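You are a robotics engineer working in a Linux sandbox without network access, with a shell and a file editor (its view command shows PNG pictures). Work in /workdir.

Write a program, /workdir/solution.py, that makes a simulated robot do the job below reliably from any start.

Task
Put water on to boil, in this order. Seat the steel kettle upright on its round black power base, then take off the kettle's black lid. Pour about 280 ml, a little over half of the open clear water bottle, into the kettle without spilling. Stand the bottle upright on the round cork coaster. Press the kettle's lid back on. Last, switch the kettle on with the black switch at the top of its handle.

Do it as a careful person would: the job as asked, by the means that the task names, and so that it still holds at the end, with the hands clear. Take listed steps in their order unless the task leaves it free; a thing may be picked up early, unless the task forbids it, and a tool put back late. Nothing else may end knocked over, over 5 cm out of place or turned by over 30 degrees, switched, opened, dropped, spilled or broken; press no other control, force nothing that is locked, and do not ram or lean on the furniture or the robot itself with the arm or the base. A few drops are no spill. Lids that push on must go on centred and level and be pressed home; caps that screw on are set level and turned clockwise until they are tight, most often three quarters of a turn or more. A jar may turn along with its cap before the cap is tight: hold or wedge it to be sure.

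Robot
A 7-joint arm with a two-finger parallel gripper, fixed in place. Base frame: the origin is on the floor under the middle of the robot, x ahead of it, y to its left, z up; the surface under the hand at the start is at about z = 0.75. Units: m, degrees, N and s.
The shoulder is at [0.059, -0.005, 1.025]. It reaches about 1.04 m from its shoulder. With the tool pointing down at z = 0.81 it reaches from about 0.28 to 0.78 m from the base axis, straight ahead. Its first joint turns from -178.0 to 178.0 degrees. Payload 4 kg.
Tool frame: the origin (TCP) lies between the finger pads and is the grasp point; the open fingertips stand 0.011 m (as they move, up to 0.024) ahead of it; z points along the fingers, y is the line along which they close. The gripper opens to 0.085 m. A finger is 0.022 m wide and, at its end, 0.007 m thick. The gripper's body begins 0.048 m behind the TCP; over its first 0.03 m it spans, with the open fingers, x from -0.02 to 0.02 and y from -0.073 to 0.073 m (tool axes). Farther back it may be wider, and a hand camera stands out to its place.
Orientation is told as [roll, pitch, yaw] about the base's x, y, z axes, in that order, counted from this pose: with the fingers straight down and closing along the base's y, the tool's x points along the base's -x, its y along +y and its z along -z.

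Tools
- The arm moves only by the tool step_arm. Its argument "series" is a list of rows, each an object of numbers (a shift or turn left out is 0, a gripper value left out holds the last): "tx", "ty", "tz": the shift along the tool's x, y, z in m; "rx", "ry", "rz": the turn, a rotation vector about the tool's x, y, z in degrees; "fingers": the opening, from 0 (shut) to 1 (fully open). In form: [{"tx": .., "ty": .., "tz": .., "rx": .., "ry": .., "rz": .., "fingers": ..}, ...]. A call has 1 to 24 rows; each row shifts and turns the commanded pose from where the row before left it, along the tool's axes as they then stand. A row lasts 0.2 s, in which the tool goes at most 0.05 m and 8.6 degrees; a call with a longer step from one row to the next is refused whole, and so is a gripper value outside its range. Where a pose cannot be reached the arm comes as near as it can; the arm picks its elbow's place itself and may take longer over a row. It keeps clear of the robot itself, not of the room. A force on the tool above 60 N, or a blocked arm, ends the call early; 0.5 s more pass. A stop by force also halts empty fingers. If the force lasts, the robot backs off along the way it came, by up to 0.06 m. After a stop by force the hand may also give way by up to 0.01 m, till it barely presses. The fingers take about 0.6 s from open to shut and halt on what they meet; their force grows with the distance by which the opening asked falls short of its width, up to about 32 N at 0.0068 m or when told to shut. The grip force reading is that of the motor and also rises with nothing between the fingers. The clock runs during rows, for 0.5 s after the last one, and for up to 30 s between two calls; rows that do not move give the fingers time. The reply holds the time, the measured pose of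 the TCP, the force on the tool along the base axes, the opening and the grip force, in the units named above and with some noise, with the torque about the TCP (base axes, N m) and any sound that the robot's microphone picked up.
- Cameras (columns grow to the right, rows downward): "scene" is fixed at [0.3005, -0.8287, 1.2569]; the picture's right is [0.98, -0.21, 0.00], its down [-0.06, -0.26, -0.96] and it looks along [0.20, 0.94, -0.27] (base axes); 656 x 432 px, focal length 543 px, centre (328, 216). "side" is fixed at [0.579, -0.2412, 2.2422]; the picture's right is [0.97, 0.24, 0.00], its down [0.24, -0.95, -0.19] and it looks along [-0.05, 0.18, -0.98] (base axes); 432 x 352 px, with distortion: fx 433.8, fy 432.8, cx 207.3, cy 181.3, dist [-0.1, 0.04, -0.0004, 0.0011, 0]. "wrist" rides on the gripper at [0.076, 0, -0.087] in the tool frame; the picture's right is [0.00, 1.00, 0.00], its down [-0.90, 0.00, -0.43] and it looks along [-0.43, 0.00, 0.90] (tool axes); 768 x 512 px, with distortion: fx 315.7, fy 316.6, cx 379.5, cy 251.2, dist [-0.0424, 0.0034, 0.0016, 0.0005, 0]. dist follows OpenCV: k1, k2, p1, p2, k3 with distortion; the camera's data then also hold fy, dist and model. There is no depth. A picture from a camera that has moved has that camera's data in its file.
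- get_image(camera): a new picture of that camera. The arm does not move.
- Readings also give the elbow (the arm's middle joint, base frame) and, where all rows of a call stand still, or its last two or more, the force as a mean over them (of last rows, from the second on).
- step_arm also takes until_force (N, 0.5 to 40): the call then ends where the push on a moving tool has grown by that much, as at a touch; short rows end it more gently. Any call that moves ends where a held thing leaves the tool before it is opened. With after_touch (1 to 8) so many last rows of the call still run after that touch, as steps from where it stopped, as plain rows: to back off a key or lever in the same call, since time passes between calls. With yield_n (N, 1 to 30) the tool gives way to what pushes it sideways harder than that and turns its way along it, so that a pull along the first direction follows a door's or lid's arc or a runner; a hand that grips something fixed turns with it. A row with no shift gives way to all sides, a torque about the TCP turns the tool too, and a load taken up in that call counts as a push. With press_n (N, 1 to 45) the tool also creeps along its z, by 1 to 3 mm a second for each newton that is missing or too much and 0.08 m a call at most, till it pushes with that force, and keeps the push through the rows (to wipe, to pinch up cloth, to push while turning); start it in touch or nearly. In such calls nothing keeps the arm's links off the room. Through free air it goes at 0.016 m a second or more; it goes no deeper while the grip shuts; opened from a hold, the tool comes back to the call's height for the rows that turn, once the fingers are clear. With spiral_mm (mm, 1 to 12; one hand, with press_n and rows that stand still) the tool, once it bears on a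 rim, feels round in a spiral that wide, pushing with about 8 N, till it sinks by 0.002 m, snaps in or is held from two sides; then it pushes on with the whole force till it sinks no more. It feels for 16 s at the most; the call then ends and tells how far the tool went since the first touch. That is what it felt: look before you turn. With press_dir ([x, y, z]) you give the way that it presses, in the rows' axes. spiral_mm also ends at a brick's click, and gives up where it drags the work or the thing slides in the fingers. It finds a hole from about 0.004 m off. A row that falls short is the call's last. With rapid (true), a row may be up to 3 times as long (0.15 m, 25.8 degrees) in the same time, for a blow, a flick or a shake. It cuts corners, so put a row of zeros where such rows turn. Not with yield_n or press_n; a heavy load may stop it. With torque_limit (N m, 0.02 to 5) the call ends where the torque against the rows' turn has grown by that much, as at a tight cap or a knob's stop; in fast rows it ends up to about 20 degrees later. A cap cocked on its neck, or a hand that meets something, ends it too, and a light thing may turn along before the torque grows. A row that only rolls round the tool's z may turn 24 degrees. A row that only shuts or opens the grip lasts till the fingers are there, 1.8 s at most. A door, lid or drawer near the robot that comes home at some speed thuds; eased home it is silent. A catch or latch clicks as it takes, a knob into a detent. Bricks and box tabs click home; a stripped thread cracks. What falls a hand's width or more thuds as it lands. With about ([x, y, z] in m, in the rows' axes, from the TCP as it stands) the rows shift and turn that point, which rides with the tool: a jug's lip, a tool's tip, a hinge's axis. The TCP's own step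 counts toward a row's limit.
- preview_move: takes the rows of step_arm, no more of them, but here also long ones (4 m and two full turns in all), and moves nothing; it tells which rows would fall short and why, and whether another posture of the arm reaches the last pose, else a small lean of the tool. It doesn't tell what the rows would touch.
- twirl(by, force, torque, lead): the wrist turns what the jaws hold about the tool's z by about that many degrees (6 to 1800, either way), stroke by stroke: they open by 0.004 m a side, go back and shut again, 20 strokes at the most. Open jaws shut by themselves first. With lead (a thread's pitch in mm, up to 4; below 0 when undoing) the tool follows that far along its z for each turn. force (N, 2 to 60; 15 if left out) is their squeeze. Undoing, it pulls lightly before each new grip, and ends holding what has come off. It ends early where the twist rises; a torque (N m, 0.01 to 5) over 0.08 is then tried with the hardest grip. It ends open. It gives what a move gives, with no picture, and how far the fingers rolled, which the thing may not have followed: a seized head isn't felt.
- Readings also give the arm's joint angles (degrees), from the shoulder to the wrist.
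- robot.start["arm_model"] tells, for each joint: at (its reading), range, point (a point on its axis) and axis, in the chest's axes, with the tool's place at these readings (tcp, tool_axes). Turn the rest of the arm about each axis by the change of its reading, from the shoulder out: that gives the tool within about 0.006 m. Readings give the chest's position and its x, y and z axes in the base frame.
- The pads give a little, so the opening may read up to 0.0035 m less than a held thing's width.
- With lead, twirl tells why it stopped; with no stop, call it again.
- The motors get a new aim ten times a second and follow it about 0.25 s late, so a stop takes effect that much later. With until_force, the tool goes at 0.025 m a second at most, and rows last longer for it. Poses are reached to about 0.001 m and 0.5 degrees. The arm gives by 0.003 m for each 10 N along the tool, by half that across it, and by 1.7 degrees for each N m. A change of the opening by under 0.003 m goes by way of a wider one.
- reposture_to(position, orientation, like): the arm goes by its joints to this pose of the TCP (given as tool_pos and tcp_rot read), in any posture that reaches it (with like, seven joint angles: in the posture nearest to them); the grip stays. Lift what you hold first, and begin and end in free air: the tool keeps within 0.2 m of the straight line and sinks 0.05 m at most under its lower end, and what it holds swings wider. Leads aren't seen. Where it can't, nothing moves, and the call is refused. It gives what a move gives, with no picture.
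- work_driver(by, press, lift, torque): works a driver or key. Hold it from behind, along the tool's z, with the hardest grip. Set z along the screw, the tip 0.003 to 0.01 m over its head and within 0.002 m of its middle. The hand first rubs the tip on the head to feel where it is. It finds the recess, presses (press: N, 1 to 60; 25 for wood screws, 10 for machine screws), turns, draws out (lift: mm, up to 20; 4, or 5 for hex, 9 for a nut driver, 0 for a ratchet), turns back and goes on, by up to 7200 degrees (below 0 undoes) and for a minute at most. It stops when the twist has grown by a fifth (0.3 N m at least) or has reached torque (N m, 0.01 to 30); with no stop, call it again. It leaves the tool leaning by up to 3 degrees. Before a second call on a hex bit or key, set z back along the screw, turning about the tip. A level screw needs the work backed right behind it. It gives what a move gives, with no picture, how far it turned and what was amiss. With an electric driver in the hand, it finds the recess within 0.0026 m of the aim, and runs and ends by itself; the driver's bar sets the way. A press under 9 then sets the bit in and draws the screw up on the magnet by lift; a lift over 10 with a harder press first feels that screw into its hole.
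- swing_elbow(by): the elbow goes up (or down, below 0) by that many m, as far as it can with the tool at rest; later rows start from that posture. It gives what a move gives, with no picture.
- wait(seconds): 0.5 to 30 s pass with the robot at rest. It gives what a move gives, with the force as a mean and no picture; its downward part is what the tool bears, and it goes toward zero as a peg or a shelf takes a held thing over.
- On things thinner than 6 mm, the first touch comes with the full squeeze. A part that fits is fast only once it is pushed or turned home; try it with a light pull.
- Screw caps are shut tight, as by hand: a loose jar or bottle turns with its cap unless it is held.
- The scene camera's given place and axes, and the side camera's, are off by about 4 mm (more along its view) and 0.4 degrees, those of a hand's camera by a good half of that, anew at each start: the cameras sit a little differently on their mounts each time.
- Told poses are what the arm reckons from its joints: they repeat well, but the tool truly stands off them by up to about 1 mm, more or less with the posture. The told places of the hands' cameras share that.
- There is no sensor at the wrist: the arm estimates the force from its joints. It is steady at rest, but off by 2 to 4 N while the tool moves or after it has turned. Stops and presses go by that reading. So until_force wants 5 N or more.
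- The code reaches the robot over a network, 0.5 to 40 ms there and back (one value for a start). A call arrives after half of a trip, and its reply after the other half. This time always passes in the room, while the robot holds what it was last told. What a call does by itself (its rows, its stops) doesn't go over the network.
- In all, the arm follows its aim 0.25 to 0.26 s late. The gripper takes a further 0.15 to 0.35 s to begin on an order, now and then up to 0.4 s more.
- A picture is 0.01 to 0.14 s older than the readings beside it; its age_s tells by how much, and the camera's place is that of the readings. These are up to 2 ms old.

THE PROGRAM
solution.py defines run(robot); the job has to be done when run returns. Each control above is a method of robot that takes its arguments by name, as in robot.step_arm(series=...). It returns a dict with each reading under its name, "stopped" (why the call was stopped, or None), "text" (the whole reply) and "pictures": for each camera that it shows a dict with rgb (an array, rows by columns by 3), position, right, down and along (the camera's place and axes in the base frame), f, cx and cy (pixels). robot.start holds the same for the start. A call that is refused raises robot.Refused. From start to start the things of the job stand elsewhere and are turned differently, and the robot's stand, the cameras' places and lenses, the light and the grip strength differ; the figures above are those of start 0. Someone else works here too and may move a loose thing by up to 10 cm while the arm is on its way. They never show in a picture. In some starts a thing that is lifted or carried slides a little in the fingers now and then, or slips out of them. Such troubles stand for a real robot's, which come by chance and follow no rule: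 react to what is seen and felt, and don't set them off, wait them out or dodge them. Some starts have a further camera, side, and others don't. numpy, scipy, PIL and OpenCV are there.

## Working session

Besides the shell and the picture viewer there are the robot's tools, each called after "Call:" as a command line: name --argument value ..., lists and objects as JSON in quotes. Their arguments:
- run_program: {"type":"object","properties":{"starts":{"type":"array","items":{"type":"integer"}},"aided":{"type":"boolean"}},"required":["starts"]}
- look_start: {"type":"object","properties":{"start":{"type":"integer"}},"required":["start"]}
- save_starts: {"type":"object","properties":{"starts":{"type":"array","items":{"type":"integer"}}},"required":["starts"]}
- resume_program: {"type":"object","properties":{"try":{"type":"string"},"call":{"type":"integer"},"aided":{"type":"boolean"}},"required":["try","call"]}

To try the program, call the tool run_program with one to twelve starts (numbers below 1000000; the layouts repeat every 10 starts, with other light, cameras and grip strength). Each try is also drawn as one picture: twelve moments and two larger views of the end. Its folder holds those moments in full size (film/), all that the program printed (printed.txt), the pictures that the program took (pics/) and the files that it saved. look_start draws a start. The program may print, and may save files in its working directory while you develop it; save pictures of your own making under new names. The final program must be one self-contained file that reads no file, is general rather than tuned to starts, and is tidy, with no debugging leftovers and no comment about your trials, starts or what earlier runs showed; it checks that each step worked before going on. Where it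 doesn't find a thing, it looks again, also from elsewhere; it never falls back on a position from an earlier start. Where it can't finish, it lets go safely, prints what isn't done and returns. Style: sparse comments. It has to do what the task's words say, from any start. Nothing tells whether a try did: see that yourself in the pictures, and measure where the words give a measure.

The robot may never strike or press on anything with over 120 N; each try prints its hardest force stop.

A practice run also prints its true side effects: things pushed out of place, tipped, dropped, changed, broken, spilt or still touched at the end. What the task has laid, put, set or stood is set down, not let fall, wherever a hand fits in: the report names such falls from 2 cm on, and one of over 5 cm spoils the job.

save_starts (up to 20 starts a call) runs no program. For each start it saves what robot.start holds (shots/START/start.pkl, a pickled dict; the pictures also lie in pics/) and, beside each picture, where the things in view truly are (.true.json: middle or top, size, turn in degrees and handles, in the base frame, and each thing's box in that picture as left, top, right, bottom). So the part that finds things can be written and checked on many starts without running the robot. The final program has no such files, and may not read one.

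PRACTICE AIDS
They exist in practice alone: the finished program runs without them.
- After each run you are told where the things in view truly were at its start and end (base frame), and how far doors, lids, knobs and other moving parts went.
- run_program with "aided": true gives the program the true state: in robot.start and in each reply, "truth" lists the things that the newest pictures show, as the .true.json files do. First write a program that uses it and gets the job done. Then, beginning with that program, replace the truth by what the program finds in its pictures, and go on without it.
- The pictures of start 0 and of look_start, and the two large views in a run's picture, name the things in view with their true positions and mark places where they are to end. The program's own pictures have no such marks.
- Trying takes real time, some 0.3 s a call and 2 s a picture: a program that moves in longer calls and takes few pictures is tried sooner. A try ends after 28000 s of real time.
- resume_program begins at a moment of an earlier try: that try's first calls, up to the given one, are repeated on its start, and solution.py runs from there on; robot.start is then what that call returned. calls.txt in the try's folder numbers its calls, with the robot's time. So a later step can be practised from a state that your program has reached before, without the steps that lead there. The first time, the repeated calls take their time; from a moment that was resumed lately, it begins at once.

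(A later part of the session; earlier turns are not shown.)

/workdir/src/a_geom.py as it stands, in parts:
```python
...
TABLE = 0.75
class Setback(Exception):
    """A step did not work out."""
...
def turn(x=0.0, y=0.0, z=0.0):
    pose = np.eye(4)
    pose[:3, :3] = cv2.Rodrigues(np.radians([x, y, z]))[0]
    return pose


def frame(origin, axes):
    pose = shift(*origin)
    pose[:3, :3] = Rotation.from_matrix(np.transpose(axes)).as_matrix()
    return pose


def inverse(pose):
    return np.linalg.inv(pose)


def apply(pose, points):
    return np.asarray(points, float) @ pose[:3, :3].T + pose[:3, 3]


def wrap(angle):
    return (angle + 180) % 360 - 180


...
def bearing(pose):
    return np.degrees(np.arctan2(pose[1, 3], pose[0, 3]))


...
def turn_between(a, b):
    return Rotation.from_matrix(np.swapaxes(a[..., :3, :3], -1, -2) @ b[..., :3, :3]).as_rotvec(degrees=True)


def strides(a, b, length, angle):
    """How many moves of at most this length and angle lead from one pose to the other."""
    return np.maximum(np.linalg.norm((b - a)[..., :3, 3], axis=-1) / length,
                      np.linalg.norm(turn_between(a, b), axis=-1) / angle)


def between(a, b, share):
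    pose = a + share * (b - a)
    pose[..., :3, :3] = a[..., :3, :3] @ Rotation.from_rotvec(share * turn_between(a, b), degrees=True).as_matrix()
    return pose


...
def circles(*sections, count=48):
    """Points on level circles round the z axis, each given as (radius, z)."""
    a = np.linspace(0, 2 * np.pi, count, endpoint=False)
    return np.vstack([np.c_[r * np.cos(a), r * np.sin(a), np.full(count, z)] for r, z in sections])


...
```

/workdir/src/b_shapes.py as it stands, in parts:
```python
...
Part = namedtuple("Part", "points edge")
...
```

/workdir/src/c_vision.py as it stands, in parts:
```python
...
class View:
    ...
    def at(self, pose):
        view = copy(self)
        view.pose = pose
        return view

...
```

```bash
cd /workdir && cat > src/d_arm.py <<'E'
# ---- The arm ----

FULL_OPENING = 0.085
ROW_TIME = 0.2


def hand_balls(width):
    """Balls (x, y, z, radius) that stand for the hand, in the tool's axes."""
    y = width / 2
    side = np.array([(0, y + 0.004, 0.008, 0.011), (0, y + 0.008, -0.015, 0.014), (0, y + 0.02, -0.037, 0.02),
                     (0, 0.05, -0.065, 0.024), (0.06, 0.028, -0.15, 0.026)])
    middle = [(0, 0, -0.08, 0.035), (0.083, 0, -0.1, 0.024), (-0.04, 0, -0.1, 0.022)]
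    return np.vstack([side, side * [1, -1, 1, 1], middle, [(0, 0, z, 0.045) for z in (-0.13, -0.19, -0.25)]])


def carry_balls(poses, balls):
    centres = np.swapaxes(poses[:, :3, :3] @ balls[:, :3].T + poses[:, :3, 3:], 1, 2)
    return np.concatenate([centres, np.broadcast_to(balls[:, 3:], (len(poses), len(balls), 1))], 2)


def link_balls(start, end, count):
    centres = np.linspace(start, end, count, axis=1)
    return np.concatenate([centres, np.full((len(start), count, 1), 0.055)], 2)


class Kinematics:
    """The arm's joints, for many postures at once."""

    def __init__(self, start):
        model, chest = start["arm_model"], frame(start["chest position"], start["chest axes"])
        self.rest = np.array(model["at"])
        self.low, self.high = np.transpose(model["range"])
        self.points = apply(chest, model["point"])
        self.axes = model["axis"] @ chest[:3, :3].T / np.linalg.norm(model["axis"], axis=1)[:, None]
        self.tool = chest @ frame(model["tcp"], model["tool_axes"])
        self.twists = np.zeros((7, 4, 4))
        self.twists[:, :3, :3] = np.cross(np.eye(3), self.axes[:, None])
        self.twists[:, :3, 3] = np.cross(self.points, self.axes)

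    def forward(self, postures):
        """The tool's poses, and a point on each joint's axis and its direction."""
        angles = np.radians(postures - self.rest).T[..., None, None]
        link = np.tile(np.eye(4), (len(postures), 1, 1))
        points, axes = [], []
        for point, axis, twist, angle in zip(self.points, self.axes, self.twists, angles):
            points.append(link[:, :3, :3] @ point + link[:, :3, 3])
            axes.append(link[:, :3, :3] @ axis)
            link = link @ (np.eye(4) + np.sin(angle) * twist + (1 - np.cos(angle)) * (twist @ twist))
        return link @ self.tool, np.stack(points, 1), np.stack(axes, 1)

    @staticmethod
    def errors(poses, goals):
        spin = np.cross(poses[:, :3, :3], goals[:, :3, :3], axis=1).sum(2) / 2
        return np.c_[(goals - poses)[:, :3, 3], 0.3 * spin]

    def change(self, state, goals, moving=1):
        """The least change of the moving joints that takes the tool to nearby goals."""
        poses, points, axes = state
        columns = np.concatenate([np.cross(axes, poses[:, None, :3, 3] - points), 0.3 * axes], 2)
        columns = columns * np.reshape(moving, (-1, 1))
        gram = np.swapaxes(columns, 1, 2) @ columns + 1e-4 * np.eye(6)
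        change = np.degrees(columns @ np.linalg.solve(gram, self.errors(poses, goals)[..., None]))[..., 0]
        return change / np.maximum(1, np.abs(change).max(1, keepdims=True) / 25)

    def postures(self, goals):
        """Postures that reach the goals, with the elbow and wrist in several ways, and the goal of each."""
        swings = (-50, -25, 0, 25, 50)
        index = np.repeat(np.arange(len(goals)), len(swings))
        postures = np.array([(bearing(goal), 30, swing, 85, 0, 40, 0) for goal in goals for swing in swings])
        for _ in range(40):
            state = self.forward(postures)
            postures += self.change(state, goals[index], (1, 1, 0, 1, 1, 1, 1))
            postures[:, 3] = np.clip(postures[:, 3], 10, self.high[3])
        reached = np.linalg.norm(self.errors(state[0], goals[index]), axis=1) < 0.001
        flipped = postures * (1, 1, 1, 1, 1, -1, 1) + (0, 0, 0, 0, 180, 0, 180)
        postures = wrap(np.vstack([postures, flipped]))
        good = np.tile(reached, 2) & np.isfinite(self.strain(postures))
        return postures[good], np.tile(index, 2)[good]

    def strain(self, postures):
        margin = np.minimum(postures - self.low, self.high - postures).min(1)
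        stretched = np.maximum(0, 1 - postures[:, 3] / 45)
        return np.where(margin < 2, np.inf, 2 * np.maximum(0, 1 - margin / 20) ** 2 + 4 * stretched ** 2)


class Arm:
    """Moves the tool and keeps the newest readings."""

    def __init__(self, robot):
        self.robot = robot
        self.kinematics = Kinematics(robot.start)
        self.heard = ""
        self.read(robot.start)

    def read(self, reply):
        axes = Rotation.from_euler("xyz", reply["tcp_rot"], degrees=True).as_matrix().T
        self.pose = frame(reply["tool_pos"], axes) @ turn(y=180)
        self.posture = np.array(reply["joint angles"])
        self.width = reply["gripper_width"]
        self.force = np.array(reply.get("mean force", reply["wrist_force"]))
        self.heard += str(reply.get("heard", ""))
        return reply["stopped"]

    def call(self, control, **arguments):
        try:
            return self.read(control(**arguments))
        except self.robot.Refused as why:
            raise Setback(f"a move was refused: {why}") from why

    def send(self, poses, **options):
        """Go through the poses, one in each row; returns why the arm stopped, if it did."""
        rows = [dict(zip(("tx", "ty", "tz", "rx", "ry", "rz"),
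                         np.r_[(inverse(a) @ b)[:3, 3], turn_between(a, b)].tolist()))
                for a, b in zip([self.pose, *poses], poses)]
        for first in range(0, len(rows), 24):
            stopped = self.call(self.robot.step_arm, series=rows[first:first + 24], **options)
            if stopped:
                return stopped
        return None

    def check(self, stopped, goal):
        if stopped:
            raise Setback(f"the arm stopped: {stopped}")
        if strides(self.pose, goal, 0.012, 4) > 1:
            raise Setback("the arm fell short")

    def follow(self, poses):
        self.check(self.send(poses), poses[-1])

    def move(self, *goals, speed=0.2, rate=40):
        """Go straight to each goal in turn, easing in and out."""
        for goal in goals:
            count = int(strides(self.pose, goal, speed * ROW_TIME, rate * ROW_TIME)) + 3
            shares = np.cumsum([min(row + 1, count - row, 3) for row in range(count)])
            self.follow([between(self.pose, goal, share) for share in shares / shares[-1]])

    def feel(self, goal, force):
        """Creep toward a goal; tells whether something pushed back with this force."""
        count = int(strides(self.pose, goal, 0.002, 2)) + 1
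        poses = [between(self.pose, goal, (row + 1) / count) for row in range(count)]
        return bool(self.send(poses, until_force=force))

    def jump(self, goal, posture):
        angles = Rotation.from_matrix((goal @ turn(y=180))[:3, :3]).as_euler("xyz", degrees=True)
        self.check(self.call(self.robot.reposture_to, position=goal[:3, 3].tolist(),
                             orientation=angles.tolist(), like=posture.tolist()), goal)

    def fingers(self, width):
        self.call(self.robot.step_arm, series=[{"fingers": min(1.0, width / FULL_OPENING)}])

    def load(self):
        """The downward force on the tool at rest."""
        self.call(self.robot.wait, seconds=0.5)
        return -self.force[2]

    def shape(self):
        poses, points, _ = self.kinematics.forward(self.posture[None])
        balls = np.hstack([carry_balls(poses, hand_balls(self.width)), link_balls(points[:, 1], points[:, 3], 10),
                           link_balls(points[:, 3], points[:, 5], 8)])[0]
        ball = circles((0.5, -0.9), (1.1, 0), (0.5, 0.9), count=8)
        return [Part(ball * radius + centre, False) for *centre, radius in balls]
E
cat > src/e_plan.py <<'E'
# ---- Planning ----

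# Whatever else stands on the table is taken to be lower than this.
CLUTTER_TOP = TABLE + 0.1
COMPASS = circles((1, 0), count=16)[:, :2].T


class Search:
    """Follows many ways of going on from the arm's posture side by side, and drops the costly ones.

    A way is a set of named choices; goals are functions that give the tool's pose for a way.
    """

    def __init__(self, arm, places, **choices):
        self.kinematics, self.places = arm.kinematics, dict(places)
        self.ways = [SimpleNamespace(**choices)]
        self.postures, self.costs = arm.posture[None], np.zeros(1)
        self.width, self.held = arm.width, None
        foot = self.kinematics.points[0, :2]
        self.own_column = (*foot, 0.08, self.kinematics.points[1, 2] + 0.1)
        # The room is only known to be free round the robot and the things of the job.
        self.extent = np.max([foot @ COMPASS + (0.45 if places else 0.7),
                              *(place[:2, 3] @ COMPASS + 0.1 for place in places.values())], 0)

    def keep(self, index):
        if not len(index):
            raise Setback("no safe way within reach was found")
        self.ways = [self.ways[i] for i in index]
        self.postures, self.costs = self.postures[index], self.costs[index]

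    def choose(self, name, values):
        self.ways = [SimpleNamespace(**{**vars(way), name: value}) for way, value in zip(self.ways, values)]

    def branch(self, name, options):
        """Try each way with each of these (value, cost)."""
        values, costs = zip(*options)
        cheapest = np.argsort(self.costs)[:max(1, 2400 // len(values))]
        self.keep(np.repeat(cheapest, len(values)))
        self.choose(name, values * len(cheapest))
        self.costs = self.costs + np.tile(costs, len(cheapest))

    def risk(self, postures, state, grips, touching):
        poses, points, _ = state
        forearm = link_balls(points[:, 3], points[:, 5], 5)
        balls = [forearm, carry_balls(poses, hand_balls(self.width))]
        if self.held:
            balls.append(carry_balls(poses @ grips, np.array(
                [(x, 0, z, radius) for x, radius, top in self.held.columns
                 for z in np.linspace(min(radius, top / 2), max(top - radius, top / 2), 4)])))
        balls = np.hstack(balls)
        columns = np.array([self.own_column] + [
            (*apply(place, (x, 0, 0))[:2], radius, place[2, 3] + top) for thing, place in self.places.items()
            if thing is not self.held and thing not in touching for x, radius, top in thing.columns])
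        x, y, z, radius = balls.transpose(2, 0, 1)[..., None]
        beside, above = np.hypot(x - columns[:, 0], y - columns[:, 1]) - columns[:, 2], z - columns[:, 3]
        gap = (np.hypot(np.maximum(beside, 0), np.maximum(above, 0)) - radius).min((1, 2))
        gap = np.minimum(gap, (forearm[..., 2] - forearm[..., 3]).min(1) - CLUTTER_TOP)
        beyond = (balls[:, ::2, :2] @ COMPASS + balls[:, ::2, 3:] - self.extent).max((1, 2))
        return (self.kinematics.strain(postures) + (np.maximum(0, beyond) / 0.08) ** 2
                + np.where(gap < 0.003, np.inf, 2 * np.maximum(0, 1 - gap / 0.035) ** 2))

    def jump(self, goal):
        """Go by the joints, with an empty hand, to any posture that reaches the goal."""
        ends, index = self.kinematics.postures(np.array([goal(way) for way in self.ways]))
        self.keep(index)
        starts, worst = self.postures, 0
        first, last = (self.kinematics.forward(postures)[0][:, :3, 3] for postures in (starts, ends))
        for share in np.linspace(0.1, 1, 10):
            postures = starts + share * (ends - starts)
            state = self.kinematics.forward(postures)
            stray = np.linalg.norm(state[0][:, :3, 3] - first - share * (last - first), axis=1)
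            sunk = np.maximum(0, np.minimum(first[:, 2], last[:, 2]) - state[0][:, 2, 3])
            worst = np.maximum(worst, self.risk(postures, state, None, ()) + (stray / 0.2) ** 2 + (sunk / 0.05) ** 2)
        self.costs = self.costs + worst + np.abs(ends - starts).max(1) / 400 + np.abs(ends[:, 2]) / 300
        self.postures = ends
        self.choose("posture", ends)
        self.keep(np.flatnonzero(np.isfinite(self.costs)))

    def move(self, *goals, touching=()):
        """Go straight through the goals, with the postures that the arm then takes by itself."""
        kinematics = self.kinematics
        worst = np.zeros(len(self.ways))
        for goal in goals:
            grips = inverse([way.grip for way in self.ways]) if self.held else None
            state = kinematics.forward(self.postures)
            starts, ends = state[0], np.array([goal(way) for way in self.ways])
            count = int(strides(starts, ends, 0.04, 10).max()) + 1
            for share in [*np.linspace(0, 1, count + 1)[1:], 1]:
                aims = between(starts, ends, share)
                change = kinematics.change(state, aims)
                self.postures = self.postures + change
                state = kinematics.forward(self.postures)
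                lag = np.linalg.norm(kinematics.errors(state[0], aims), axis=1)
                self.costs = self.costs + np.where(lag > 0.03, np.inf, np.abs(change).max(1) / 400)
                worst = np.maximum(worst, self.risk(self.postures, state, grips, touching))
            alive = np.flatnonzero(np.isfinite(self.costs + worst) & (lag < 0.002))
            self.keep(alive)
            worst = worst[alive]
        self.costs = self.costs + worst

    def best(self):
        return self.ways[self.costs.argmin()]


def least_strain(kinematics, groups):
    """For each group of tool poses, the strain of reaching the easiest of them."""
    groups = np.array(groups)
    postures, index = kinematics.postures(groups.reshape(-1, 4, 4))
    least = np.full(len(groups), 10.0)
    np.minimum.at(least, index // groups.shape[1], kinematics.strain(postures))
    return least
E
```

```text
(no output)
```

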